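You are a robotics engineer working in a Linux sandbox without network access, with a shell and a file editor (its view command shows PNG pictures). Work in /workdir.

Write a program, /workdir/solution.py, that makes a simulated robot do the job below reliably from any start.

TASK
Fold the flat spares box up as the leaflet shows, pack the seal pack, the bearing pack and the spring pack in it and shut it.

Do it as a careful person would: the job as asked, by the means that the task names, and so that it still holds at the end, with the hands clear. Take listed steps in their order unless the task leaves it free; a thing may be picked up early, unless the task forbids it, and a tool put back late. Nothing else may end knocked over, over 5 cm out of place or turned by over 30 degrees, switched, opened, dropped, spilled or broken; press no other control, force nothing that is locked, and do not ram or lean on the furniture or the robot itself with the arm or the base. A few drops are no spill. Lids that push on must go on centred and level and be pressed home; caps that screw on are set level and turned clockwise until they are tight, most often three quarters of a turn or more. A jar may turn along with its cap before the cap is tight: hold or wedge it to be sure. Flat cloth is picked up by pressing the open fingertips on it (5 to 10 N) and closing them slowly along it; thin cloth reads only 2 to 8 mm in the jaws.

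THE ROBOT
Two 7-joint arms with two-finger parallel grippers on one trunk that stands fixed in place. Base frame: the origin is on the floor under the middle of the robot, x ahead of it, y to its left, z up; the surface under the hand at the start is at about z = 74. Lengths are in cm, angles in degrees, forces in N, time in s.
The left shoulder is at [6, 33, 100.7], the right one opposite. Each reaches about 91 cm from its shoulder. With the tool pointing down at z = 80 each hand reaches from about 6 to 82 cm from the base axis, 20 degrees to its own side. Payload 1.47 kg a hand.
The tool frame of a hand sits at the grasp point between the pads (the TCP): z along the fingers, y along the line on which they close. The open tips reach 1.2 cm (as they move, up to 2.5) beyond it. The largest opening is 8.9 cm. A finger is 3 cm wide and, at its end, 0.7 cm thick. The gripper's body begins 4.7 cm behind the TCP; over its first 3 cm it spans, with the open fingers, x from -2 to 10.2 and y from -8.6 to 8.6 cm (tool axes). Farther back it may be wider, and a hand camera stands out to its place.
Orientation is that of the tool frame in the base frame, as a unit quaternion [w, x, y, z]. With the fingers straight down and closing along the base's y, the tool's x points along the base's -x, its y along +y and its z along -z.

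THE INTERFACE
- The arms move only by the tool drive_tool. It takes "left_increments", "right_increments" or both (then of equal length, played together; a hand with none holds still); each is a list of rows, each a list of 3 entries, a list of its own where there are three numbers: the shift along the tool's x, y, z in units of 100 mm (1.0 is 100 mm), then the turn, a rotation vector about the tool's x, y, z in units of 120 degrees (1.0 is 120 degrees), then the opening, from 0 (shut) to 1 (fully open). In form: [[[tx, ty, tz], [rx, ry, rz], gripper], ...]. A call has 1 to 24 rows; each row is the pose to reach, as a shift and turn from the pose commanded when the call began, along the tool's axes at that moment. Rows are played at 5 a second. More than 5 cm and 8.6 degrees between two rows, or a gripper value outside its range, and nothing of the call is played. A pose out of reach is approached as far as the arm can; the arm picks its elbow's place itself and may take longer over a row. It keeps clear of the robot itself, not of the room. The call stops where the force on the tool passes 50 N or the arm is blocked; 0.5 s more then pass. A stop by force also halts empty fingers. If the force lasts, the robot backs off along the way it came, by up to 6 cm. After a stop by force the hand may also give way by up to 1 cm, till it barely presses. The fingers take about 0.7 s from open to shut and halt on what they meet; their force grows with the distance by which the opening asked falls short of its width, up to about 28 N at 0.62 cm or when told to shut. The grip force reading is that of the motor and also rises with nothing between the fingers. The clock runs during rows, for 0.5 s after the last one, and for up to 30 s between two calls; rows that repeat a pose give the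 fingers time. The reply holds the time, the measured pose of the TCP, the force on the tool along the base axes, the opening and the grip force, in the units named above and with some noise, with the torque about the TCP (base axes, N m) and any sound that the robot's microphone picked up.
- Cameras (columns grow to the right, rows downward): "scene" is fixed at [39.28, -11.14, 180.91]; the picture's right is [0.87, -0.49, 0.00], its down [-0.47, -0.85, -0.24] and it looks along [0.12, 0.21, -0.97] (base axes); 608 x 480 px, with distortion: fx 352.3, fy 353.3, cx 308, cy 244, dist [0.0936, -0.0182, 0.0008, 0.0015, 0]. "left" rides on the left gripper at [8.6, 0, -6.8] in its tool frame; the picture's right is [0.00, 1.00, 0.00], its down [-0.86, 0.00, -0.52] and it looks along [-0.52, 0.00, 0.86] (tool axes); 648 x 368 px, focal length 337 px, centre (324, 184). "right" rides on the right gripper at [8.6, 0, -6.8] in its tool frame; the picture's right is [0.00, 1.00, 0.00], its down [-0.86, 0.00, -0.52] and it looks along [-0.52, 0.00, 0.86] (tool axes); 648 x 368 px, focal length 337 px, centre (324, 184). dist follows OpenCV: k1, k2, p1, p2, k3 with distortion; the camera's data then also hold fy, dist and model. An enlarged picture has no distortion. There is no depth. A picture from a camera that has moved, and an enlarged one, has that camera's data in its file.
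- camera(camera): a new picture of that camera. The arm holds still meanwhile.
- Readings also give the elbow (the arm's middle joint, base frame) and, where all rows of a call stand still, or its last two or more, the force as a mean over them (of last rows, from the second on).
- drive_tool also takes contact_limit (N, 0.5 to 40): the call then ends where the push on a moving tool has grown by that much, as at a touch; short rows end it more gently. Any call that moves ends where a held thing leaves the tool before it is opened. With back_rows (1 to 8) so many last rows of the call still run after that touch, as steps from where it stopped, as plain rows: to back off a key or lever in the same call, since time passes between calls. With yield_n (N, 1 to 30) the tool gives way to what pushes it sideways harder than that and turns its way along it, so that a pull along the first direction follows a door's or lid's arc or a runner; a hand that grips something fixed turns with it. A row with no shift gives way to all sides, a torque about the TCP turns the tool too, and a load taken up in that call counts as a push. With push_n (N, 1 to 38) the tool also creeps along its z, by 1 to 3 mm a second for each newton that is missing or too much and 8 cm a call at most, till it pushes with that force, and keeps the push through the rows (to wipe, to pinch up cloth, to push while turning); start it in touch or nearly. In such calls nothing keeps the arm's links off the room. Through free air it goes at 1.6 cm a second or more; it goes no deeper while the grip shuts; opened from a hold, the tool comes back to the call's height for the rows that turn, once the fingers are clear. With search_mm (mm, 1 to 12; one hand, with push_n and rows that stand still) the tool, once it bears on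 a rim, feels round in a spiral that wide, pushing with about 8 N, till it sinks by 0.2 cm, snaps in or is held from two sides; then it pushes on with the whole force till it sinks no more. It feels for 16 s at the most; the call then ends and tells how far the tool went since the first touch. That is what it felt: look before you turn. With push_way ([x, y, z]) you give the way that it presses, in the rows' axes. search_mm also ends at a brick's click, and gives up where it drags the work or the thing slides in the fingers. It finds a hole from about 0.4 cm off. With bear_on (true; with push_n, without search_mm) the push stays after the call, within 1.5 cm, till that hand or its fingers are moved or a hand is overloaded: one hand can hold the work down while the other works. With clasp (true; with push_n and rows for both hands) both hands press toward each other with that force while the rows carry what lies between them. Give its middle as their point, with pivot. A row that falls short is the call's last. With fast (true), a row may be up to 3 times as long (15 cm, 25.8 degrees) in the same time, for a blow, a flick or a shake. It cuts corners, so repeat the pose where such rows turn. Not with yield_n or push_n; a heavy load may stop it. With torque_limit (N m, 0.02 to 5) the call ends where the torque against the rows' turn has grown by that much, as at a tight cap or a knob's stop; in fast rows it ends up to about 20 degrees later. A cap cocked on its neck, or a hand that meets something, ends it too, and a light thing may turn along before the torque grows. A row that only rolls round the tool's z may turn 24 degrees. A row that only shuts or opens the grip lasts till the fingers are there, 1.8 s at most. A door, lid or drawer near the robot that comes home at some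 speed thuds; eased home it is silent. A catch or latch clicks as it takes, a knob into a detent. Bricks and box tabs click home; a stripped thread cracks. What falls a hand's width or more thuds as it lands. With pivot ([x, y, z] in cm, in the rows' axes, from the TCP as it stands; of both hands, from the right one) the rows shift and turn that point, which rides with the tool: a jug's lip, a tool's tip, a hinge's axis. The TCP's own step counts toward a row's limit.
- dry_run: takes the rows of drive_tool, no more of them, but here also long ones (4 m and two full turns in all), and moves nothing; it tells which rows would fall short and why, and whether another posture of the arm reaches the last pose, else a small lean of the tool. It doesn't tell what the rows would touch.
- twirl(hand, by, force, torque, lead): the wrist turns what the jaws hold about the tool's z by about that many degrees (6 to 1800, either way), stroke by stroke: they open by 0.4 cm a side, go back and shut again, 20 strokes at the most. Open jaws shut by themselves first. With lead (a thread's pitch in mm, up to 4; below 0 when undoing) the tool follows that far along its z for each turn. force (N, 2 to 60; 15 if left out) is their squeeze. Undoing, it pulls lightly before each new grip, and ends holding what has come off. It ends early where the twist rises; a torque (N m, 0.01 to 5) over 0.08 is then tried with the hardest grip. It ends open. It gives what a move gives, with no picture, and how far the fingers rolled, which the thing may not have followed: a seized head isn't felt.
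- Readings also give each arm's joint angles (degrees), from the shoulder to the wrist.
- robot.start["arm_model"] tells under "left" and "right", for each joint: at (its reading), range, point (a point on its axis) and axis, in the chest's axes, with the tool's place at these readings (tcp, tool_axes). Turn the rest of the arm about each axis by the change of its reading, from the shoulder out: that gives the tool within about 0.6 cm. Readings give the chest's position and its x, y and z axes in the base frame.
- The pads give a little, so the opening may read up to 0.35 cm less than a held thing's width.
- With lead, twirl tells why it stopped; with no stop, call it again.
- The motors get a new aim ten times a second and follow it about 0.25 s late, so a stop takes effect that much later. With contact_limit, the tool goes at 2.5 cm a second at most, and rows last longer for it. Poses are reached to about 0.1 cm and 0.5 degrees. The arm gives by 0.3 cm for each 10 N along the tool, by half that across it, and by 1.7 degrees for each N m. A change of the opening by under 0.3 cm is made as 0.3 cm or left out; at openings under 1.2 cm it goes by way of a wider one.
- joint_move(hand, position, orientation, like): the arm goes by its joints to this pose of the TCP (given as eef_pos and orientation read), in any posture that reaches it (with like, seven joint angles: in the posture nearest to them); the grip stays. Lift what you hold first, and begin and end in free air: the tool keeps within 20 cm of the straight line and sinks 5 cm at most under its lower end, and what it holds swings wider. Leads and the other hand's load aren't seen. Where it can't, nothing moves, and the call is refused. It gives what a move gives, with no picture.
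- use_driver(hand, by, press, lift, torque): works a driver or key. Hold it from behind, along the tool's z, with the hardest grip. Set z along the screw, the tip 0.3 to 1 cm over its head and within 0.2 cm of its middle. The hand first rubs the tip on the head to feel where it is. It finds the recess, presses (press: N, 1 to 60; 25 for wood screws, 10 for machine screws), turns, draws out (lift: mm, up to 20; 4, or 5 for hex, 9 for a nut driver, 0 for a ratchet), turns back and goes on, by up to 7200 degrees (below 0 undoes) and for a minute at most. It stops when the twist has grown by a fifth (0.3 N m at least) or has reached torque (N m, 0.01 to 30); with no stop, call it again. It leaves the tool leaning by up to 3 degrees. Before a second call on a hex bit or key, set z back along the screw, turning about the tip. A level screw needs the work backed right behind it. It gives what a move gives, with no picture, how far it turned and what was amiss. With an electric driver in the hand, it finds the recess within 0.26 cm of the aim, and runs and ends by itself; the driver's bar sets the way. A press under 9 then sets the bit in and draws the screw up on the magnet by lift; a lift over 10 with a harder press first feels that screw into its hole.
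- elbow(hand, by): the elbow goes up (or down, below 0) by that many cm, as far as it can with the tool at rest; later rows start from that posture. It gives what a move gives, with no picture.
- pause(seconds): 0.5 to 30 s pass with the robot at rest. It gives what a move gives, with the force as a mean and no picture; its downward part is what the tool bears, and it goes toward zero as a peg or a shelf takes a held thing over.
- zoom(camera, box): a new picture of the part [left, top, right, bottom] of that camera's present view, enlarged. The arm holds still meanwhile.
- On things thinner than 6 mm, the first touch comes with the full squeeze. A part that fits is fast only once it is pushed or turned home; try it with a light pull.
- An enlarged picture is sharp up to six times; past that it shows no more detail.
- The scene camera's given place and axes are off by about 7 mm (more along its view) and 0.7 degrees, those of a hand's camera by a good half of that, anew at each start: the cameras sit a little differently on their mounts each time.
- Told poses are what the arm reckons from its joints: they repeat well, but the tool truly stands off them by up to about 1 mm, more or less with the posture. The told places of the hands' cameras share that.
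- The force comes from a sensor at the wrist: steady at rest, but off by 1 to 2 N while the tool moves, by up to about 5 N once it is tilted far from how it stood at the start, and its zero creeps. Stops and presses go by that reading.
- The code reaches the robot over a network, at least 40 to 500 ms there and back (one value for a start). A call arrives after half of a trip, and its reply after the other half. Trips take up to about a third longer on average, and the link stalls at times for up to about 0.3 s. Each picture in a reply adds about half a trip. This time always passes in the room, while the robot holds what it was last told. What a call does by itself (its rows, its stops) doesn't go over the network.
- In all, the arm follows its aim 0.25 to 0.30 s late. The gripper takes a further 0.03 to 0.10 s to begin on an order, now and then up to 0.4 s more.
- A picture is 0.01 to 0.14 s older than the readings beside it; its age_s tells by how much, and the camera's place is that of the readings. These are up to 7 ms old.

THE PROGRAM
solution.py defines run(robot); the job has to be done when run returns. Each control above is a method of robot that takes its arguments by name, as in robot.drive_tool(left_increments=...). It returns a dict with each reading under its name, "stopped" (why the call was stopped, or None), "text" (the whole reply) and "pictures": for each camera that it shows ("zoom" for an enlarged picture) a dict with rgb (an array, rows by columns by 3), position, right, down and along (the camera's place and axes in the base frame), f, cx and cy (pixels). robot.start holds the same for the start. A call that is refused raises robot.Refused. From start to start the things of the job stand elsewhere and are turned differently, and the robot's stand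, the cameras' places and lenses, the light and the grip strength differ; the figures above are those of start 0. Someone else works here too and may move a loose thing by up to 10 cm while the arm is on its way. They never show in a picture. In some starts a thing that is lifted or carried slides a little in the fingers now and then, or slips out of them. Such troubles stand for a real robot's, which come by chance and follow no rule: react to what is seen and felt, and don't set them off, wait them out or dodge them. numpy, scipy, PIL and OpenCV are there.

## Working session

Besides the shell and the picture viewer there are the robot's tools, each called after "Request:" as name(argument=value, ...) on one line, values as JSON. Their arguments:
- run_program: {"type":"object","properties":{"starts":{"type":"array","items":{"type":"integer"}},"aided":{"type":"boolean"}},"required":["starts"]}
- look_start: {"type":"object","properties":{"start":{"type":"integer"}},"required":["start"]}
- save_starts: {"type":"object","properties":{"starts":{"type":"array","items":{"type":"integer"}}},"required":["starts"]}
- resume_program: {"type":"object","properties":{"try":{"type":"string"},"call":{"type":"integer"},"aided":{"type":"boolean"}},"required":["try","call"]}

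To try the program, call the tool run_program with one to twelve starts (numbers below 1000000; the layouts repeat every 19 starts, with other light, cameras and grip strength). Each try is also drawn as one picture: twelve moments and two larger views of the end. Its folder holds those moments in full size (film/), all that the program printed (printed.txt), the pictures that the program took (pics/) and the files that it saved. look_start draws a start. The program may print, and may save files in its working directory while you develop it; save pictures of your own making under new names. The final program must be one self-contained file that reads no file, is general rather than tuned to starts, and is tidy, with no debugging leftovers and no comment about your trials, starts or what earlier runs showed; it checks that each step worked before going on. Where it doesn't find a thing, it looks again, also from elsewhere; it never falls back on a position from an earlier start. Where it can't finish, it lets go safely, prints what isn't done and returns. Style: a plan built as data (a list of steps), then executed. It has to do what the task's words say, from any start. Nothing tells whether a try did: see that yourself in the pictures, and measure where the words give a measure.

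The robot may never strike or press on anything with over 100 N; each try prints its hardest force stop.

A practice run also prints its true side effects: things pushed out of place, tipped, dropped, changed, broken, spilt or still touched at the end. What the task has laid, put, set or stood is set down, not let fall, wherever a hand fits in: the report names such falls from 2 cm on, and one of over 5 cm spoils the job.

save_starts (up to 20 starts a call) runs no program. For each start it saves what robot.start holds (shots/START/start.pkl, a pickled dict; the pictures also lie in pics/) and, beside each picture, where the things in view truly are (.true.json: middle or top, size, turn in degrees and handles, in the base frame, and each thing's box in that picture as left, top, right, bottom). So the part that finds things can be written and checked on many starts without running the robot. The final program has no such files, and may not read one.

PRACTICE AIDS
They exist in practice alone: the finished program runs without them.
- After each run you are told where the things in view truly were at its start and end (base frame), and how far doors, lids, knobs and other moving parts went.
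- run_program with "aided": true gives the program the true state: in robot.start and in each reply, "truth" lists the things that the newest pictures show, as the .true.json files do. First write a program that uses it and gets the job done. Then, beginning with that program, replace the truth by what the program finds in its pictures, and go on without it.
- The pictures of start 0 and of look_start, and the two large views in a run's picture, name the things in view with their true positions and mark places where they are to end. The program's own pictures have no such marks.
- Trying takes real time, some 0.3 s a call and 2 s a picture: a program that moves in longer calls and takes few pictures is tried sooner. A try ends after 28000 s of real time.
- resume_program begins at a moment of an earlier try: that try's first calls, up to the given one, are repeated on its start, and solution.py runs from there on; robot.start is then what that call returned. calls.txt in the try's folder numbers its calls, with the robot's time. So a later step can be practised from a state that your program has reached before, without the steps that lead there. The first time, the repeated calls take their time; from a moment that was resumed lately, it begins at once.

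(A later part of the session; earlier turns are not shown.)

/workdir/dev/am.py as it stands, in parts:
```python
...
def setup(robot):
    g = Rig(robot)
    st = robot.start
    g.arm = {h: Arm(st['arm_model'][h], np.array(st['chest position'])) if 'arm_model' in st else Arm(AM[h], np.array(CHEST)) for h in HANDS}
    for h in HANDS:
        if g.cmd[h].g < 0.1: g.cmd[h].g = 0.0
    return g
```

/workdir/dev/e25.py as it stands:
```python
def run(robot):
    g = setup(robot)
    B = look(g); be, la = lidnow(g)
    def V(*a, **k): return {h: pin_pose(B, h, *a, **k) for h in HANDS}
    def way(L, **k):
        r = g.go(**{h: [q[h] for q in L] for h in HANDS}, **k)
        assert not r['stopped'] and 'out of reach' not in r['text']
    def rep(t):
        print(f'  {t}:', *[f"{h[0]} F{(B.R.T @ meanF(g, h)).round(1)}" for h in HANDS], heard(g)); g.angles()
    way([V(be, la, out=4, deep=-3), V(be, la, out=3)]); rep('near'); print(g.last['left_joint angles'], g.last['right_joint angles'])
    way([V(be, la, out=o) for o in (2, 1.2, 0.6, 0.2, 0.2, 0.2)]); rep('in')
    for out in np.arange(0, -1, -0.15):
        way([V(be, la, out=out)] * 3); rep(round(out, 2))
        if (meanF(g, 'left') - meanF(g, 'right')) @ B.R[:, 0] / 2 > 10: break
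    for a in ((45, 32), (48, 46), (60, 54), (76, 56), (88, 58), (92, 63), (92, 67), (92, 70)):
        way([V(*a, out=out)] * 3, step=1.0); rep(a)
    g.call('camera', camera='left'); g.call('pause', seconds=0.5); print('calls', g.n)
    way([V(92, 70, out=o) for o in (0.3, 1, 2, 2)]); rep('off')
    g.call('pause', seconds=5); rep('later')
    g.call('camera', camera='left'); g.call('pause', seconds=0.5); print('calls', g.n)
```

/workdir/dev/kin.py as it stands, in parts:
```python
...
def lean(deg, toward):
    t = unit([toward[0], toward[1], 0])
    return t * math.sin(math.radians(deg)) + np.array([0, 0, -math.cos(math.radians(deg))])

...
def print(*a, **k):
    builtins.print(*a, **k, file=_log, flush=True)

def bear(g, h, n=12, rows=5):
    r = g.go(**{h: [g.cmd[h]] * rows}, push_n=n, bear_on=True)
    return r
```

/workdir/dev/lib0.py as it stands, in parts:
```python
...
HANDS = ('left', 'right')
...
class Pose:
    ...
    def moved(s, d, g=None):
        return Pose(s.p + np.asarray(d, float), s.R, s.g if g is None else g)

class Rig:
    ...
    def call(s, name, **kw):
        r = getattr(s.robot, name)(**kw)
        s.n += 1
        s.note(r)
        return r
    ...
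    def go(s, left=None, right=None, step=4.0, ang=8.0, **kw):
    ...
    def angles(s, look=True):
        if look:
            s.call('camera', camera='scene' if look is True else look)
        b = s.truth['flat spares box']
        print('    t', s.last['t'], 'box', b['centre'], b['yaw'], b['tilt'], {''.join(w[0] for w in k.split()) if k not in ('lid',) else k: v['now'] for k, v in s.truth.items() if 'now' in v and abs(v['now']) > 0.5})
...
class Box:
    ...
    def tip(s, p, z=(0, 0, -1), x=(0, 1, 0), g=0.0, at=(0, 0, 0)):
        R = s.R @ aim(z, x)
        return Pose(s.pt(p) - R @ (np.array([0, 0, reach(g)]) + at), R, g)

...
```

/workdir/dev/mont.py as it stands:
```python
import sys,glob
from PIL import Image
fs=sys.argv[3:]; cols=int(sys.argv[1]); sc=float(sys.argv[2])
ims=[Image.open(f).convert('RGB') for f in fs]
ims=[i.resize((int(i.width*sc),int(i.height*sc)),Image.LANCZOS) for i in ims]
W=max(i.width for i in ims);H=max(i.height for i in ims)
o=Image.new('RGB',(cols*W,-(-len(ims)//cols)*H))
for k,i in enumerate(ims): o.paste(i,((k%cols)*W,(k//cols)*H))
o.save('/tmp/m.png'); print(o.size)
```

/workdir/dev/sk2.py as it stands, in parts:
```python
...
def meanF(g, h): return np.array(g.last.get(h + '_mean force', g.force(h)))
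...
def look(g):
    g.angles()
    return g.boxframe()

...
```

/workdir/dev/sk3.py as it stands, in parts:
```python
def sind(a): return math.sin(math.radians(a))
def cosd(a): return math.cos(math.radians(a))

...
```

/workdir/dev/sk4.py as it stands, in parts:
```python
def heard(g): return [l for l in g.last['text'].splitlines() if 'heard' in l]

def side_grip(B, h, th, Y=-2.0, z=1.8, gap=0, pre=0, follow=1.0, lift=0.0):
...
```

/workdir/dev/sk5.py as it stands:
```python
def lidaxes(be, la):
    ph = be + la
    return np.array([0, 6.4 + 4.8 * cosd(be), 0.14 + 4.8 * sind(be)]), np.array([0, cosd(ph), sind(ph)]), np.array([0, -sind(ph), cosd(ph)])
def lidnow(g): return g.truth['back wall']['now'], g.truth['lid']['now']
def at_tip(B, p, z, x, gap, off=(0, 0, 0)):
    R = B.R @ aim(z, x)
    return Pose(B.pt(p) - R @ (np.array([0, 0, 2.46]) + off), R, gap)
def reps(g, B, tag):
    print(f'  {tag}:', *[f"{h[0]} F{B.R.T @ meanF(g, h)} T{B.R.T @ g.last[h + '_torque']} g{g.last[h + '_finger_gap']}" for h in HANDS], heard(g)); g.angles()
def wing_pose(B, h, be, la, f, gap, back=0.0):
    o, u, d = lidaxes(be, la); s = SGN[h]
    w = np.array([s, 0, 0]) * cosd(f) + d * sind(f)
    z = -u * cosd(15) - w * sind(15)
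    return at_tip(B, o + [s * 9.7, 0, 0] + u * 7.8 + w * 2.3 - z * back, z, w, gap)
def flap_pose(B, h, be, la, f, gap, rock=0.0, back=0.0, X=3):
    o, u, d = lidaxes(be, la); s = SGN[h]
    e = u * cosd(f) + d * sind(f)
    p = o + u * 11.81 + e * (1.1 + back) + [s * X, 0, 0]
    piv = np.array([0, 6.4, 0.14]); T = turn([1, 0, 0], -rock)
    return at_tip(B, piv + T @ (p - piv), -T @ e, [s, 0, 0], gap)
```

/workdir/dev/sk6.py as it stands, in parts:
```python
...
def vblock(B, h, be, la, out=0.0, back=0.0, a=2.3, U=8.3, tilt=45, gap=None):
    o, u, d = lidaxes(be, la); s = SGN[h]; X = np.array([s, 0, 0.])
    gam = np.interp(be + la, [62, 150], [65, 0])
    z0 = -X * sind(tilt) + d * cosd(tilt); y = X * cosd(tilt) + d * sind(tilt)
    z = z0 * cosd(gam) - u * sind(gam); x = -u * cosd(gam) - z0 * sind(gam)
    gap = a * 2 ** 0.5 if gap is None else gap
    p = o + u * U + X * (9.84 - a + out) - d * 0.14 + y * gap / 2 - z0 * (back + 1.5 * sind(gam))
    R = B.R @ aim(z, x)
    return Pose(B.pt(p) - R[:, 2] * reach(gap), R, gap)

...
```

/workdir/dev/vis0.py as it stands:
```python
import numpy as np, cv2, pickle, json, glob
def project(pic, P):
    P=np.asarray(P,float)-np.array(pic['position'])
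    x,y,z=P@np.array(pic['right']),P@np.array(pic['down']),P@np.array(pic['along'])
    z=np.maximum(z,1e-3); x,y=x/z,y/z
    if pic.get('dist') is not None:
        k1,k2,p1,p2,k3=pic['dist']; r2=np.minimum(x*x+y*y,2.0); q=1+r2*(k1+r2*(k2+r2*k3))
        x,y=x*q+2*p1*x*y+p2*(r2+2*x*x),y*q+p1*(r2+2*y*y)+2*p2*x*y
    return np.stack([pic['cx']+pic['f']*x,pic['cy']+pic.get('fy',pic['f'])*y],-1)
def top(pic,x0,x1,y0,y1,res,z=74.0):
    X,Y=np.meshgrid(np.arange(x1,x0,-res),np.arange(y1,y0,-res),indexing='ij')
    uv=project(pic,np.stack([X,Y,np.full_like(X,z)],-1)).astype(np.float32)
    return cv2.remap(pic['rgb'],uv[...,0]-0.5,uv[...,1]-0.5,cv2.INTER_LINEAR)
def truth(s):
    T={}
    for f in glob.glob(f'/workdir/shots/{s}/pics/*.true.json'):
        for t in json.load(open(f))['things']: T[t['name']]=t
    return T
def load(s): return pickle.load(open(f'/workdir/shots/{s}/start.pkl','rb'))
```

Request:
resume_program(try="038_start16", call=269, aided=true)

```text
start 16: the program crashed; ended at 443 s after 2 calls; force stops 0; side effects: none; picture: runs/040_start16/film.png
truly, at the start (base frame, cm): flat spares box middle [51.6, 16.2, 74.1], turned 82.0 degrees; seal pack middle [42.5, 41.0, 74.9], turned -66.0 degrees; flat spares box inside top [51.5, 16.2, 74.3], turned 82.0 degrees; bearing pack middle [46.4, -3.4, 74.9], turned 140.0 degrees; spring pack middle [44.4, -21.2, 74.9], turned -146.0 degrees; flat spares box left side middle [50.0, 3.7, 74.1], turned to 0.0 degrees (shut 90.0, open 0.0); flat spares box left back ear middle [41.3, 4.9, 74.1], turned to 0.0 degrees (shut 90.0, open 0.0); flat spares box left front ear middle [58.9, 2.6, 74.1], turned to -0.0 degrees (shut 90.0, open 0.0); flat spares box left lid wing middle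 [32.9, 7.1, 74.1], turned to 0.0 degrees (shut 90.0, open 0.0); flat spares box right lid wing middle [35.9, 29.9, 74.1], turned to 0.0 degrees (shut 90.0, open 0.0); flat spares box right back ear middle [44.6, 29.8, 74.1], turned to 0.0 degrees (shut 90.0, open 0.0); flat spares box lid middle [34.7, 18.5, 74.1], turned to -0.0 degrees (shut 90.0, open 0.0); flat spares box back wall middle [42.9, 17.4, 74.1], turned to -0.0 degrees (shut 90.0, open 0.0); flat spares box lid flap middle [26.9, 19.5, 74.1], turned to -0.0 degrees (shut 90.0, open 0.0); flat spares box front wall middle [60.4, 15.0, 74.1], turned to -0.0 degrees (shut 90.0, open 0.0); flat spares box right side middle [53.3, 28.6, 74.1], turned to 0.0 degrees (shut 90.0, open 0.0)
truly, at the end (base frame, cm): flat spares box middle [54.0, -4.0, 74.2], turned 90.0 degrees; seal pack middle [42.5, 41.0, 74.9], turned -66.0 degrees; flat spares box inside top [53.9, -4.0, 74.3], turned 90.0 degrees; bearing pack middle [55.2, -32.1, 74.9], turned 90.0 degrees; spring pack middle [45.0, -34.0, 74.9], turned -90.0 degrees; flat spares box right lid wing middle [42.4, 6.8, 83.6], turned to 50.1 degrees (shut 90.0, open 0.0); flat spares box left lid wing middle [42.5, -14.9, 83.6], turned to 49.6 degrees (shut 90.0, open 0.0); flat spares box lid flap middle [37.7, -4.1, 89.6], turned to 1.3 degrees (shut 90.0, open 0.0); flat spares box lid middle [41.4, -4.1, 82.7], turned to 17.7 degrees (shut 90.0, open 0.0); flat spares box right back ear middle [48.1, 3.5, 76.6], turned to 93.8 degrees (shut 90.0, open 0.0); flat spares box left back ear middle [48.4, -11.5, 76.5], turned to 98.6 degrees (shut 90.0, open 0.0); flat spares box right side middle [54.0, 6.2, 76.6], turned to 88.7 degrees (shut 90.0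, open 0.0); flat spares box left side middle [54.1, -14.1, 76.6], turned to 90.2 degrees (shut 90.0, open 0.0); flat spares box back wall middle [45.9, -4.0, 75.8], turned to 44.0 degrees (shut 90.0, open 0.0); flat spares box wall top middle [60.1, -4.0, 79.0], turned to 80.8 degrees (shut 90.0, open 0.0); flat spares box inner wall middle [59.8, -4.0, 76.7], turned to 98.2 degrees (shut 90.0, open 0.0)
truly, parts that move: flat spares box left side turns from 90 (shut) to 0 (open) degrees: 0 at the start, 0 to 90.2 on the way, 90.2 at the end; flat spares box left back ear turns from 90 (shut) to 0 (open) degrees: 0 at the start, 0 to 98.6 on the way, 98.6 at the end; flat spares box left front ear turns from 90 (shut) to 0 (open) degrees: -0 at the start, -0 to -0 on the way, -0 at the end; flat spares box left lid wing turns from 90 (shut) to 0 (open) degrees: 0 at the start, 0 to 49.6 on the way, 49.6 at the end; flat spares box right lid wing turns from 90 (shut) to 0 (open) degrees: 0 at the start, 0 to 50.1 on the way, 50.1 at the end; flat spares box right back ear turns from 90 (shut) to 0 (open) degrees: 0 at the start, 0 to 93.8 on the way, 93.8 at the end; flat spares box lid turns from 90 (shut) to 0 (open) degrees: -0 at the start, -0 to 17.7 on the way, 17.7 at the end; flat spares box back wall turns from 90 (shut) to 0 (open) degrees: -0 at the start, -0 to 44 on the way, 44 at the end
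Traceback (most recent call last):
  File "solution.py", line 612, in run
    way([V(be, la, out=4, deep=-3), V(be, la, out=3)]); rep('near'); print(g.last['left_joint angles'], g.last['right_joint angles'])
    ~~~^^^^^^^^^^^^^^^^^^^^^^^^^^^^^^^^^^^^^^^^^^^^^^^
  File "solution.py", line 609, in way
    assert not r['stopped'] and 'out of reach' not in r['text']
           ^^^^^^^^^^^^^^^^^^^^^^^^^^^^^^^^^^^^^^^^^^^^^^^^^^^^
AssertionError
```

```bash
cd /workdir; dev/lg2 | sed -E 's/(rbe|lbe): [0-9.]+,? ?//g'
```

```text
runs/040_start16
 t 440.6 box [54.0, -4.0, 74.2] 90.0 0 {rlw: 50.1, llw: 49.6, lf: 1.3, lid: 17.7, bw: 44.0, }
 stopped: ["right hand out of reach, approached as far as the arm can: row 7 (row 7: the arm would meet the robots body; short by 1.2 cm and 5.0 degrees)"]
```

```bash
cd /workdir/dev; python3 - <<'E'
s=open('e25.py').read()
s=s.replace("""    B = look(g); be, la = lidnow(g)
""","""    B = look(g); h = 'right'; k = dict(pre=0, Y=-2.5); C = Box((61, 0), 90)
    g.go(right=[side_grip(B, h, 0, gap=3, lift=20, **k), side_grip(B, h, 0, gap=3, **k)])
    g.go(right=[side_grip(B, h, 0, **k)] * 4)
    g.go(left=C.tip([22, 12, 24], x=[1, 0, 0]))
    g.go(right=[side_grip(B, h, 0, lift=0.2, **k), side_grip(C, h, 0, lift=0.2, **k)] + [side_grip(C, h, 0, **k)] * 3, step=1.5)
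    g.go(right=[side_grip(C, h, 0, gap=2, **k)] * 3); g.go(right=[side_grip(C, h, 0, gap=2, lift=8, **k), C.tip([-18, 0, 16], x=[-1, 0, 0]), C.tip([-20, 12, 20], x=[-1, 0, 0])])
    g.call('pause', seconds=0.5); print('calls', g.n)
    B = look(g); be, la = lidnow(g)
""")
open('e25.py','w').write(s)
E
./mk.sh lib0.py kin.py am.py sk2.py sk3.py sk4.py sk5.py sk6.py e25.py
```

```text
(no output)
```

Request:
resume_program(try="038_start16", call=269, aided=true)

```text
start 16: the program ran to its end; ended at 497 s after 51 calls; force stops 0; side effects: sb box right dust is still touched; picture: runs/041_start16/film.png
truly, at the start (base frame, cm): flat spares box middle [51.6, 16.2, 74.1], turned 82.0 degrees; seal pack middle [42.5, 41.0, 74.9], turned -66.0 degrees; flat spares box inside top [51.5, 16.2, 74.3], turned 82.0 degrees; bearing pack middle [46.4, -3.4, 74.9], turned 140.0 degrees; spring pack middle [44.4, -21.2, 74.9], turned -146.0 degrees; flat spares box left side middle [50.0, 3.7, 74.1], turned to 0.0 degrees (shut 90.0, open 0.0); flat spares box left back ear middle [41.3, 4.9, 74.1], turned to 0.0 degrees (shut 90.0, open 0.0); flat spares box left front ear middle [58.9, 2.6, 74.1], turned to -0.0 degrees (shut 90.0, open 0.0); flat spares box left lid wing middle [32.9, 7.1, 74.1], turned to 0.0 degrees (shut 90.0, open 0.0); flat spares box right lid wing middle [35.9, 29.9, 74.1], turned to 0.0 degrees (shut 90.0, open 0.0); flat spares box right back ear middle [44.6, 29.8, 74.1], turned to 0.0 degrees (shut 90.0, open 0.0); flat spares box lid middle [34.7, 18.5, 74.1], turned to -0.0 degrees (shut 90.0, open 0.0); flat spares box back wall middle [42.9, 17.4, 74.1], turned to -0.0 degrees (shut 90.0, open 0.0);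 flat spares box lid flap middle [26.9, 19.5, 74.1], turned to -0.0 degrees (shut 90.0, open 0.0); flat spares box front wall middle [60.4, 15.0, 74.1], turned to -0.0 degrees (shut 90.0, open 0.0); flat spares box right side middle [53.3, 28.6, 74.1], turned to 0.0 degrees (shut 90.0, open 0.0)
truly, at the end (base frame, cm): flat spares box middle [71.8, -0.1, 74.1], turned 90.0 degrees; seal pack middle [42.5, 41.0, 74.9], turned -66.0 degrees; flat spares box inside top [71.7, -0.1, 74.3], turned 90.0 degrees; bearing pack middle [55.2, -32.1, 74.9], turned 90.0 degrees; spring pack middle [45.0, -34.0, 74.9], turned -90.0 degrees; flat spares box right lid wing middle [64.4, 10.8, 82.3], turned to 42.5 degrees (shut 90.0, open 0.0); flat spares box left lid wing middle [64.5, -11.2, 82.3], turned to 42.5 degrees (shut 90.0, open 0.0); flat spares box right back ear middle [65.9, 7.3, 76.6], turned to 93.3 degrees (shut 90.0, open 0.0); flat spares box left back ear middle [66.2, -7.6, 76.5], turned to 98.0 degrees (shut 90.0, open 0.0); flat spares box right side middle [71.8, 10.1, 76.6], turned to 88.9 degrees (shut 90.0, open 0.0); flat spares box left side middle [71.9, -10.3, 76.6], turned to 90.4 degrees (shut 90.0, open 0.0); flat spares box lid middle [63.2, -0.2, 82.4], turned to 75.0 degrees (shut 90.0, open 0.0); flat spares box back wall middle [63.4, -0.2, 75.5], turned to 33.0 degrees (shut 90.0, open 0.0); flat spares box lid flap middle [65.7, -0.2, 89.8], turned to 1.2 degrees (shut 90.0, open 0.0); flat spares box wall top middle [77.9, -0.1, 79.0], turned to 80.8 degrees (shut 90.0, open 0.0); flat spares box inner wall middle [77.6, -0.1, 76.7], turned to 98.2 degrees (shut 90.0, open 0.0)
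truly, parts that move: flat spares box left side turns from 90 (shut) to 0 (open) degrees: 0 at the start, 0 to 90.4 on the way, 90.4 at the end; flat spares box left back ear turns from 90 (shut) to 0 (open) degrees: 0 at the start, 0 to 98.6 on the way, 98 at the end; flat spares box left front ear turns from 90 (shut) to 0 (open) degrees: -0 at the start, -0 to -0 on the way, -0 at the end; flat spares box left lid wing turns from 90 (shut) to 0 (open) degrees: 0 at the start, 0 to 50.5 on the way, 42.5 at the end; flat spares box right lid wing turns from 90 (shut) to 0 (open) degrees: 0 at the start, 0 to 51.1 on the way, 42.5 at the end; flat spares box right back ear turns from 90 (shut) to 0 (open) degrees: 0 at the start, 0 to 93.8 on the way, 93.3 at the end; flat spares box lid turns from 90 (shut) to 0 (open) degrees: -0 at the start, -0 to 123.8 on the way, 75 at the end; flat spares box back wall turns from 90 (shut) to 0 (open) degrees: -0 at the start, -0 to 48 on the way, 33 at the end
```

```bash
cd /workdir; dev/lg2 | sed -E 's/(rbe|lbe): [0-9.]+,? ?//g'
```

```text
runs/041_start16
 t 440.6 box [54.0, -4.0, 74.2] 90.0 0 {rlw: 50.1, llw: 49.6, lf: 1.3, lid: 17.7, bw: 44.0, }
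calls 8
 t 457.4 box [61.1, -0.1, 74.2] 90.0 0 {rlw: 50.1, llw: 49.6, lf: 1.3, lid: 17.6, bw: 43.9, }
 near: l F[-1. 1.5 0.6] r F[-1.5 -0. -0.6] []
 t 462.6 box [61.1, -0.1, 74.2] 90.0 0 {rlw: 50.1, llw: 49.6, lf: 1.3, lid: 17.6, bw: 43.9, }
[102.0, 37.3, -52.9, 160.6, 34.9, -43.2, 120.7] [114.0, -103.2, -100.9, 163.2, -165.7, 101.1, 175.4]
 in: l F[-1. 1.6 0.7] r F[-1.6 -0.1 -1. ] []
 t 464.5 box [62.2, -0.1, 74.1] 90.0 0 {rlw: 51.1, llw: 50.5, lf: 1.2, lid: 17.7, bw: 46.4, }
 0.0: l F[-0.8 1.7 0.8] r F[-1.6 -0.1 -0.9] []
 t 465.8 box [62.4, 0.0, 74.1] 91.0 0 {rlw: 51.1, llw: 50.4, lf: 1.2, lid: 17.7, bw: 46.5, }
 -0.15: l F[-1. 1.7 0.7] r F[-1.5 -0. -1. ] []
 t 467.2 box [62.5, 0.0, 74.1] 90.0 0 {rlw: 51.1, llw: 50.4, lf: 1.2, lid: 17.7, bw: 46.2, }
 -0.3: l F[1.2 1.7 0.9] r F[-3.7 -0.2 -1.2] []
 t 468.5 box [62.6, 0.0, 74.1] 91.0 0 {rlw: 51.1, llw: 50.4, lf: 1.2, lid: 17.6, bw: 46.1, }
 -0.45: l F[3.4 1.7 0.9] r F[-6. -0. -1.2] []
 t 469.9 box [62.6, 0.0, 74.2] 91.0 0 {rlw: 51.1, llw: 50.4, lf: 1.2, lid: 17.6, bw: 46.1, }
 -0.6: l F[5.4 1.7 0.9] r F[-8. -0. -1.1] []
 t 471.3 box [62.7, 0.1, 74.1] 91.0 0 {rlw: 51.1, llw: 50.4, lf: 1.2, lid: 17.6, bw: 46.1, }
 -0.75: l F[7.3 1.9 0.9] r F[-9.7 -0.2 -1.2] []
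 t 472.6 box [62.7, 0.1, 74.2] 91.0 0 {rlw: 51.1, llw: 50.4, lf: 1.2, lid: 17.6, bw: 46.1, }
 -0.9: l F[9.3 1.9 1. ] r F[-11.8 -0.1 -1.2] []
 t 473.9 box [62.8, 0.1, 74.2] 91.0 0 {rlw: 51.1, llw: 50.4, lf: 1.2, lid: 17.6, bw: 46.1, }
 (45, 32): l F[9.4 1.7 1.6] r F[-11.6 -0.1 -1.1] []
 t 475.7 box [63.7, 0.1, 74.1] 91.0 0 {rlw: 51.1, llw: 50.4, lf: 1.2, lid: 24.2, bw: 48.0, }
 (48, 46): l F[9.3 2. 3.1] r F[-11.9 0.2 0.3] []
 t 477.4 box [65.4, 0.1, 74.1] 91.0 0 {rlw: 51.1, llw: 50.4, lf: 1.2, lid: 36.2, bw: 44.6, }
 (60, 54): l F[9.9 1.8 3.7] r F[-11.3 0.7 1.6] []
 t 479.4 box [68.1, 0.0, 74.3] 91.0 2 {rlw: 51.1, llw: 50.4, lf: 1.2, lid: 54.6, bw: 37.1, }
 (76, 56): l F[9.4 1.1 1.6] r F[-10.5 0.5 1.8] []
 t 481.3 box [70.2, 0.0, 76.1] 91.0 18 {rlw: 51.1, llw: 50.4, lf: 1.2, lid: 81.2, bw: 36.8, }
 (88, 58): l F[9.4 0.5 1.2] r F[-9.6 1. 2.2] []
 t 483.0 box [70.6, 0.0, 77.7] 91.0 34 {rlw: 47.2, llw: 50.4, lf: 1.2, lid: 106.7, bw: 36.4, }
 (92, 63): l F[10.1 0. 7.9] r F[-9.9 -1.1 6.1] []
 t 484.6 box [71.2, 0.0, 76.9] 90.0 26 {rlw: 35.9, llw: 40.3, lf: 1.2, lid: 117.0, bw: 25.6, }
 (92, 67): l F[ 9.7 -0.7 7.3] r F[-9.6 -1.2 6.1] []
 t 485.9 box [71.3, 0.0, 76.3] 90.0 19 {rlw: 34.2, llw: 38.7, lf: 1.2, lid: 121.1, bw: 19.4, }
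 (92, 70): l F[10.5 -0.4 9.1] r F[-9.4 -1.9 5.6] []
 t 487.2 box [71.5, 0.0, 75.8] 90.0 15 {rlw: 33.6, llw: 38.0, lf: 1.2, lid: 123.8, bw: 14.8, }
calls 45
 off: l F[ 0.6 -0.1 0.6] r F[-0.3 0.1 -0.1] []
 t 489.9 box [71.8, -0.1, 74.1] 90.0 0 {rlw: 42.5, llw: 42.5, lf: 1.2, lid: 75.0, bw: 33.0, }
 later: l F[ 0.6 -0.1 0.9] r F[-0.2 0. -0.2] []
 t 495.7 box [71.8, -0.1, 74.1] 90.0 0 {rlw: 42.5, llw: 42.5, lf: 1.2, lid: 75.0, bw: 33.0, }
calls 51
```

```bash
cd /workdir/dev; python3 - <<'E'
s=open('sk6.py').read()
s=s.replace("gam = np.interp(be + la, [62, 150], [65, 0])","gam = 0").replace("x = -u * cosd(gam) - z0 * sind(gam)","x = u")
open('sk6.py','w').write(s)
E
cat > e26.py <<'E'
def run(robot):
    g = setup(robot)
    B = look(g); be, la = lidnow(g)
    def rep(t):
        print(f'  {t}:', *[f"{h[0]} F{(B.R.T @ meanF(g, h)).round(1)}" for h in HANDS], heard(g)); g.angles()
    def go(**k):
        r = g.go(**k)
        assert not r['stopped'] and 'out of reach' not in r['text']
    K = lambda up: B.tip([-1, -6.5, 5.07 + up], z=lean(20, [0, 1, 0]), x=[0, -1, 0])
    go(right=[B.tip([-18, -6, 20], x=[-1, -1, 0]), K(6), K(0.3)]); bear(g, 'right', 8, rows=6); rep('held')
    def T(be, la, U, ln, off=0.0):
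        o, u, d = lidaxes(be, la)
        z = np.array([0, -sind(ln), -cosd(ln)]); n = np.array([0, -cosd(ln), sind(ln)])
        p = o + u * U - d * 0.14 + (z * 2.5 - n * (1.1 + off) if U > 15 else -n * 0.55)
        return B.tip([4, p[1], p[2]], z=z, x=[1, 0, 0])
    q = T(be, la, 15.7, 25, 2)
    go(left=[B.tip([18, 20, 24], x=[1, 0, 0]), q.moved([0, 0, 5]), q])
    for a in ((55, 20, 13, 35), (68, 24, 11.5, 30), (78, 30, 10, 20), (86, 40, 9, 10), (90, 50, 9, 0)):
        go(left=[T(*a)] * 3, step=1.5); rep(a)
    go(right=[K(3), K(3).moved(B.R @ [-8, -3, 2])]); rep('released')
    V = lambda h, *a, **k: vblock(B, h, *a, **k)
    go(right=[V('right', 90, 50, out=4, back=3), V('right', 90, 50, out=1.5, back=1.2)]); print(g.last['right_joint angles'])
    go(right=[V('right', 90, 52, out=1.5)] * 3, step=1); rep('right on')
    go(left=[g.cmd['left'].moved([0, 0, 4]), V('left', 90, 50, out=4, back=5), V('left', 90, 50, out=1.5, back=1.2)]); rep('left off'); print(g.last['left_joint angles'])
    go(left=[V('left', 90, 52, out=1.5)] * 3, step=1); rep('left on')
    g.call('pause', seconds=0.5); print('calls', g.n)
    for a, out in (((90, 52), 0.8), ((90, 52), 0.2), ((90, 53), -0.3), ((92, 56), -0.3), ((93, 60), -0.3), ((93, 64), -0.3), ((93, 68), -0.3)):
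        go(**{h: [V(h, *a, out=out)] * 3 for h in HANDS}, step=0.7); rep((a, out))
    g.call('camera', camera='left'); g.call('pause', seconds=0.5); print('calls', g.n)
    go(**{h: [V(h, 93, 68, out=1.0)] * 3 for h in HANDS}, step=0.7); rep('out')
    go(**{h: [V(h, 93, 68, out=1.5, back=3)] * 3 for h in HANDS}, step=0.5); rep('off')
    g.call('pause', seconds=5); rep('later')
    g.call('pause', seconds=0.5); print('calls', g.n)
E
./mk.sh lib0.py kin.py am.py sk2.py sk3.py sk4.py sk5.py sk6.py e26.py
```

```text
(no output)
```

Request:
resume_program(try="038_start16", call=269, aided=true)

```text
start 16: the program ran to its end; ended at 494 s after 48 calls; force stops 0; side effects: none; picture: runs/042_start16/film.png
truly, at the start (base frame, cm): flat spares box middle [51.6, 16.2, 74.1], turned 82.0 degrees; seal pack middle [42.5, 41.0, 74.9], turned -66.0 degrees; flat spares box inside top [51.5, 16.2, 74.3], turned 82.0 degrees; bearing pack middle [46.4, -3.4, 74.9], turned 140.0 degrees; spring pack middle [44.4, -21.2, 74.9], turned -146.0 degrees; flat spares box left side middle [50.0, 3.7, 74.1], turned to 0.0 degrees (shut 90.0, open 0.0); flat spares box left back ear middle [41.3, 4.9, 74.1], turned to 0.0 degrees (shut 90.0, open 0.0); flat spares box left front ear middle [58.9, 2.6, 74.1], turned to -0.0 degrees (shut 90.0, open 0.0); flat spares box left lid wing middle [32.9, 7.1, 74.1], turned to 0.0 degrees (shut 90.0, open 0.0); flat spares box right lid wing middle [35.9, 29.9, 74.1], turned to 0.0 degrees (shut 90.0, open 0.0); flat spares box right back ear middle [44.6, 29.8, 74.1], turned to 0.0 degrees (shut 90.0, open 0.0); flat spares box lid middle [34.7, 18.5, 74.1], turned to -0.0 degrees (shut 90.0, open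 0.0); flat spares box back wall middle [42.9, 17.4, 74.1], turned to -0.0 degrees (shut 90.0, open 0.0); flat spares box lid flap middle [26.9, 19.5, 74.1], turned to -0.0 degrees (shut 90.0, open 0.0); flat spares box front wall middle [60.4, 15.0, 74.1], turned to -0.0 degrees (shut 90.0, open 0.0); flat spares box right side middle [53.3, 28.6, 74.1], turned to 0.0 degrees (shut 90.0, open 0.0)
truly, at the end (base frame, cm): flat spares box middle [64.4, -14.8, 74.1], turned 24.0 degrees; seal pack middle [42.5, 41.0, 74.9], turned -66.0 degrees; flat spares box inside top [64.4, -14.6, 74.3], turned 24.0 degrees; spring pack middle [45.0, -34.0, 74.9], turned -90.0 degrees; flat spares box left side middle [55.2, -19.0, 76.6], turned to 90.2 degrees (shut 90.0, open 0.0); flat spares box left back ear middle [55.3, -12.7, 76.5], turned to 98.2 degrees (shut 90.0, open 0.0); flat spares box left lid wing middle [50.1, -9.6, 83.9], turned to 46.8 degrees (shut 90.0, open 0.0); flat spares box left front ear middle [60.4, -23.3, 76.5], turned to 89.6 degrees (shut 90.0, open 0.0); flat spares box wall top middle [67.0, -20.4, 79.0], turned to 80.9 degrees (shut 90.0, open 0.0); flat spares box lid flap middle [58.5, -1.6, 90.6], turned to 1.2 degrees (shut 90.0, open 0.0); flat spares box inner wall middle [66.8, -20.0, 76.7], turned to 98.2 degrees (shut 90.0, open 0.0); flat spares box front wall middle [67.1, -20.7, 76.6], turned to 89.5 degrees (shut 90.0, open 0.0); flat spares box back wall middle [61.1, -7.5, 75.9], turned to 47.1 degrees (shut 90.0, open 0.0); flat spares box lid middle [59.6, -4.1, 83.2], turned to 22.4 degrees (shut 90.0, open 0.0); flat spares box right lid wing middle [70.0, -0.7, 83.9], turned to 48.3 degrees (shut 90.0, open 0.0); flat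 spares box right back ear middle [68.8, -6.3, 76.6], turned to 93.4 degrees (shut 90.0, open 0.0)
truly, parts that move: flat spares box left side turns from 90 (shut) to 0 (open) degrees: 0 at the start, 0 to 90.2 on the way, 90.2 at the end; flat spares box left back ear turns from 90 (shut) to 0 (open) degrees: 0 at the start, 0 to 98.6 on the way, 98.2 at the end; flat spares box left front ear turns from 90 (shut) to 0 (open) degrees: -0 at the start, -0 to 89.6 on the way, 89.6 at the end; flat spares box left lid wing turns from 90 (shut) to 0 (open) degrees: 0 at the start, 0 to 49.6 on the way, 46.8 at the end; flat spares box right lid wing turns from 90 (shut) to 0 (open) degrees: 0 at the start, 0 to 50.1 on the way, 48.3 at the end; flat spares box right back ear turns from 90 (shut) to 0 (open) degrees: 0 at the start, 0 to 93.8 on the way, 93.4 at the end; flat spares box lid turns from 90 (shut) to 0 (open) degrees: -0 at the start, -0 to 47.9 on the way, 22.4 at the end; flat spares box back wall turns from 90 (shut) to 0 (open) degrees: -0 at the start, -0 to 90.7 on the way, 47.1 at the end
```

```bash
cd /workdir; dev/lg2 | sed -E 's/(rbe|lbe): [0-9.]+,? ?//g'
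```

```text
runs/042_start16
 t 440.6 box [54.0, -4.0, 74.2] 90.0 0 {rlw: 50.1, llw: 49.6, lf: 1.3, lid: 17.7, bw: 44.0, }
 held: l F[0.6 0. 0.5] r F[-0.6 -1.1 5.3] []
 t 446.1 box [54.0, -4.0, 74.1] 90.0 0 {rlw: 50.1, llw: 49.6, lf: 1.3, lid: 17.7, bw: 44.0, }
 (55, 20, 13, 35): l F[-0.7 1. 0.8] r F[-0.9 -1.8 7.6] []
 t 450.7 box [54.0, -4.0, 74.1] 90.0 0 {rlw: 50.1, llw: 49.6, lf: 1.3, lid: 19.8, bw: 56.0, }
 (68, 24, 11.5, 30): l F[-0.7 1.2 0.7] r F[-0.9 -1.6 7.7] []
 t 452.6 box [54.0, -4.0, 74.1] 90.0 0 {rlw: 50.1, llw: 49.6, lf: 1.3, lid: 24.5, bw: 67.9, }
 (78, 30, 10, 20): l F[-0.1 0.3 4.9] r F[-1. -1.5 7.8] []
 t 454.3 box [54.0, -4.0, 74.1] 90.0 0 {rlw: 50.1, llw: 49.6, lf: 1.3, lid: 42.4, bw: 68.7, }
 (86, 40, 9, 10): l F[0.1 0.9 1.2] r F[-1.4 0.2 8.7] []
 t 456.1 box [54.0, -4.0, 74.2] 90.0 0 {rlw: 50.1, llw: 49.6, lf: 1.2, lid: 42.6, bw: 83.1, }
 (90, 50, 9, 0): l F[0. 1.5 1.7] r F[-1.1 -0.4 8.5] []
 t 457.6 box [54.0, -4.0, 74.2] 90.0 1 {rlw: 48.4, llw: 49.6, lf: 1.2, lid: 47.9, bw: 90.7, }
 released: l F[0.8 0.8 2. ] r F[-0.3 -0.1 0.4] []
 t 459.2 box [54.3, -4.0, 74.1] 89.0 0 {rlw: 48.3, llw: 49.6, lf: 1.2, lid: 46.9, bw: 90.6, }
[-13.3, 9.5, 20.3, 140.6, 105.7, 39.5, -105.8]
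 right on: l F[0.4 0.4 0.5] r F[ 2. -2.1 -3.3] []
 t 464.4 box [64.9, -14.4, 74.1] 23.0 0 {rlw: 48.3, llw: 46.8, lf: 1.2, lid: 23.2, bw: 50.3, }
 left off: l F[-1. -0. 1.4] r F[ 1.7 -2. -3.2] []
 t 468.8 box [64.9, -14.4, 74.1] 23.0 0 {rlw: 48.3, llw: 46.8, lf: 1.2, lid: 22.6, bw: 47.6, }
[67.9, 15.9, -50.2, 137.5, 117.9, 45.3, -98.1]
 left on: l F[-1.5 0.3 0.9] r F[ 1.9 -2.1 -3.1] []
 t 470.3 box [64.9, -14.4, 74.1] 23.0 0 {rlw: 48.3, llw: 46.8, lf: 1.2, lid: 22.6, bw: 47.6, }
calls 25
 ((90, 52), 0.8): l F[-1.4 0.2 1. ] r F[ 1.9 -2.1 -3.2] []
 t 472.7 box [64.9, -14.4, 74.1] 23.0 0 {rlw: 48.3, llw: 46.8, lf: 1.2, lid: 22.6, bw: 47.6, }
 ((90, 52), 0.2): l F[-1.2 0.2 1. ] r F[ 2. -2.1 -3.2] []
 t 474.1 box [64.9, -14.4, 74.1] 23.0 0 {rlw: 48.3, llw: 46.8, lf: 1.2, lid: 22.6, bw: 47.6, }
 ((90, 53), -0.3): l F[-1.4 0.2 1. ] r F[ 2. -2.1 -3.1] []
 t 475.4 box [64.9, -14.4, 74.1] 23.0 0 {rlw: 48.3, llw: 46.8, lf: 1.2, lid: 22.6, bw: 47.6, }
 ((92, 56), -0.3): l F[-1.3 0.1 1. ] r F[ 2.1 -2. -3. ] []
 t 477.1 box [64.9, -14.4, 74.1] 23.0 0 {rlw: 48.3, llw: 46.8, lf: 1.2, lid: 22.6, bw: 47.6, }
 ((93, 60), -0.3): l F[-1.1 0. 1. ] r F[ 2.1 -1.9 -3. ] []
 t 478.7 box [64.9, -14.4, 74.1] 23.0 0 {rlw: 48.3, llw: 46.8, lf: 1.2, lid: 22.6, bw: 47.6, }
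 ((93, 64), -0.3): l F[-1.1 0. 1. ] r F[ 2. -2. -3.1] []
 t 480.1 box [64.9, -14.4, 74.1] 23.0 0 {rlw: 48.3, llw: 46.8, lf: 1.2, lid: 22.6, bw: 47.6, }
 ((93, 68), -0.3): l F[-0.9 -0.1 0.9] r F[ 2.2 -2. -2.9] []
 t 481.4 box [64.9, -14.4, 74.1] 23.0 0 {rlw: 48.3, llw: 46.8, lf: 1.2, lid: 22.6, bw: 47.6, }
calls 41
 out: l F[-1. -0.1 0.9] r F[ 2.4 -2.1 -2.7] []
 t 484.1 box [64.6, -14.7, 74.1] 24.0 0 {rlw: 48.3, llw: 46.8, lf: 1.2, lid: 22.4, bw: 47.2, }
 off: l F[-1. -0.2 1. ] r F[ 2.1 -2. -2.8] []
 t 486.6 box [64.4, -14.8, 74.1] 24.0 0 {rlw: 48.3, llw: 46.8, lf: 1.2, lid: 22.4, bw: 47.1, }
 later: l F[-1. -0.2 0.9] r F[ 2.1 -2. -2.9] []
 t 492.4 box [64.4, -14.8, 74.1] 24.0 0 {rlw: 48.3, llw: 46.8, lf: 1.2, lid: 22.4, bw: 47.1, }
calls 48
```

```bash
cd /workdir; ls runs/042_start16/film; sed -n '283,295p' runs/042_start16/calls.txt; python3 dev/mont.py 3 0.8 $(ls runs/042_start16/film/*.png | head -6)
```

```text
00_440s.png
01_446s.png
02_453s.png
03_456s.png
04_459s.png
05_469s.png
06_473s.png
07_475s.png
08_479s.png
09_481s.png
10_487s.png
11_494s.png
283 457.6 s drive_tool
284 457.7 s camera
285 459.2 s drive_tool
286 459.3 s camera
287 462.9 s drive_tool
288 464.4 s drive_tool
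289 464.4 s camera
290 468.8 s drive_tool
291 468.9 s camera
292 470.3 s drive_tool
293 470.4 s camera
294 471.5 s pause
295 472.7 s drive_tool
(1536, 640)
```

View /tmp/m.png

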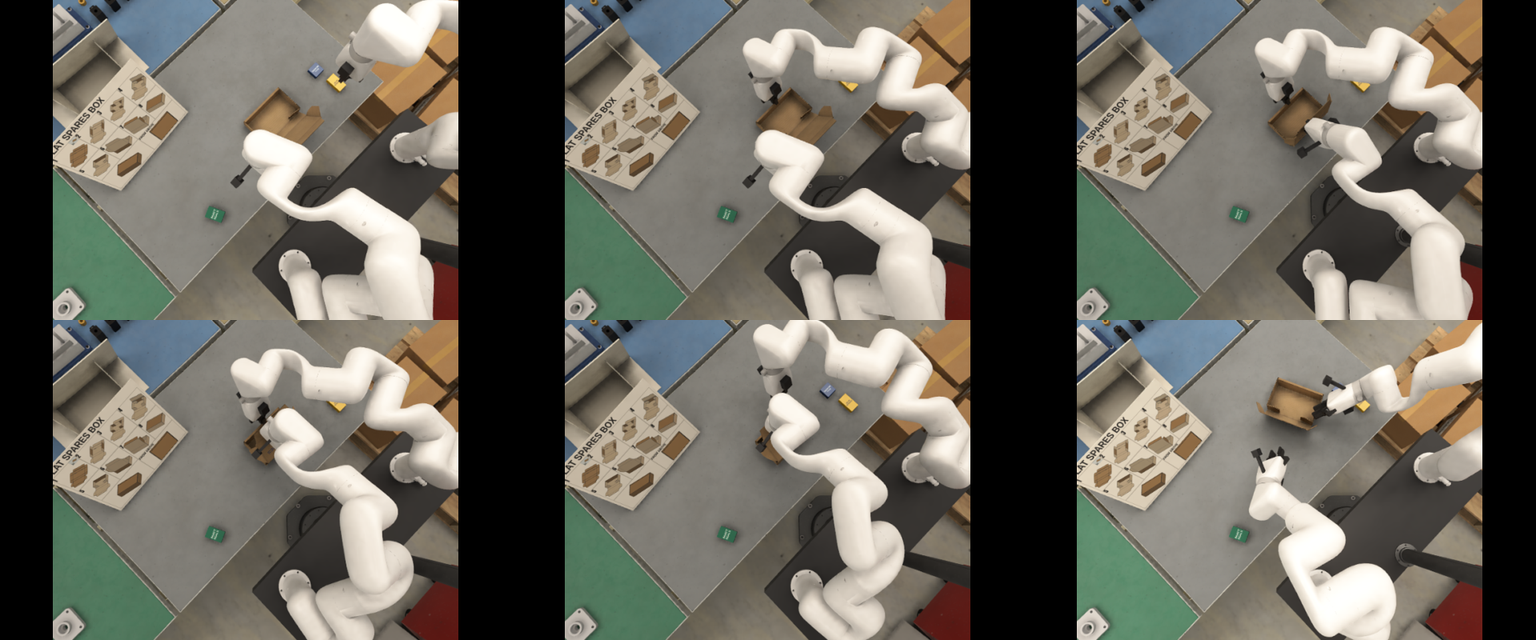

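```bash
cd /workdir; cat runs/002_start0/pics/006_zoom.json | cut -c1-500; cat > /tmp/o.py <<'E'
import sys; sys.path.insert(0,'/workdir/dev')
from vis0 import *
pic=json.load(open('/workdir/runs/002_start0/pics/006_zoom.json'))
pic['rgb']=cv2.imread('/workdir/runs/002_start0/pics/006_zoom.png')
T=truth(0); b=T['flat spares box']; print(b)
def view(c,yaw,res=0.04):
    X,Y=np.meshgrid(np.arange(-16,16,res),np.arange(28,-18,-res))
    a=np.radians(yaw); P=np.stack([c[0]+X*np.cos(a)-Y*np.sin(a),c[1]+X*np.sin(a)+Y*np.cos(a),np.full_like(X,74.28)],-1)
    uv=project(pic,P).astype(np.float32)
    return cv2.remap(pic['rgb'],uv[...,0]-0.5,uv[...,1]-0.5,cv2.INTER_CUBIC)
im=view(b['centre'],b['yaw'])
cv2.imwrite('/tmp/m.png',im)
E
python3 /tmp/o.py
```

```text
{"position": [39.28, -11.14, 180.91], "right": [0.8723, -0.4891, 0.0], "down": [-0.4745, -0.8462, -0.2426], "along": [0.1186, 0.2116, -0.9701], "f": 1270.4, "cx": 190.8, "cy": 254.4, "age_s": 0.046}
{'name': 'flat spares box', 'centre': [56.6, 10.1, 74.1], 'size': [20.3, 12.8, 0.3], 'yaw': -113.0, 'tilt': 0, 'foot_top_z': [74.0, 74.3], 'box': [82, 88, 279, 239]}
```

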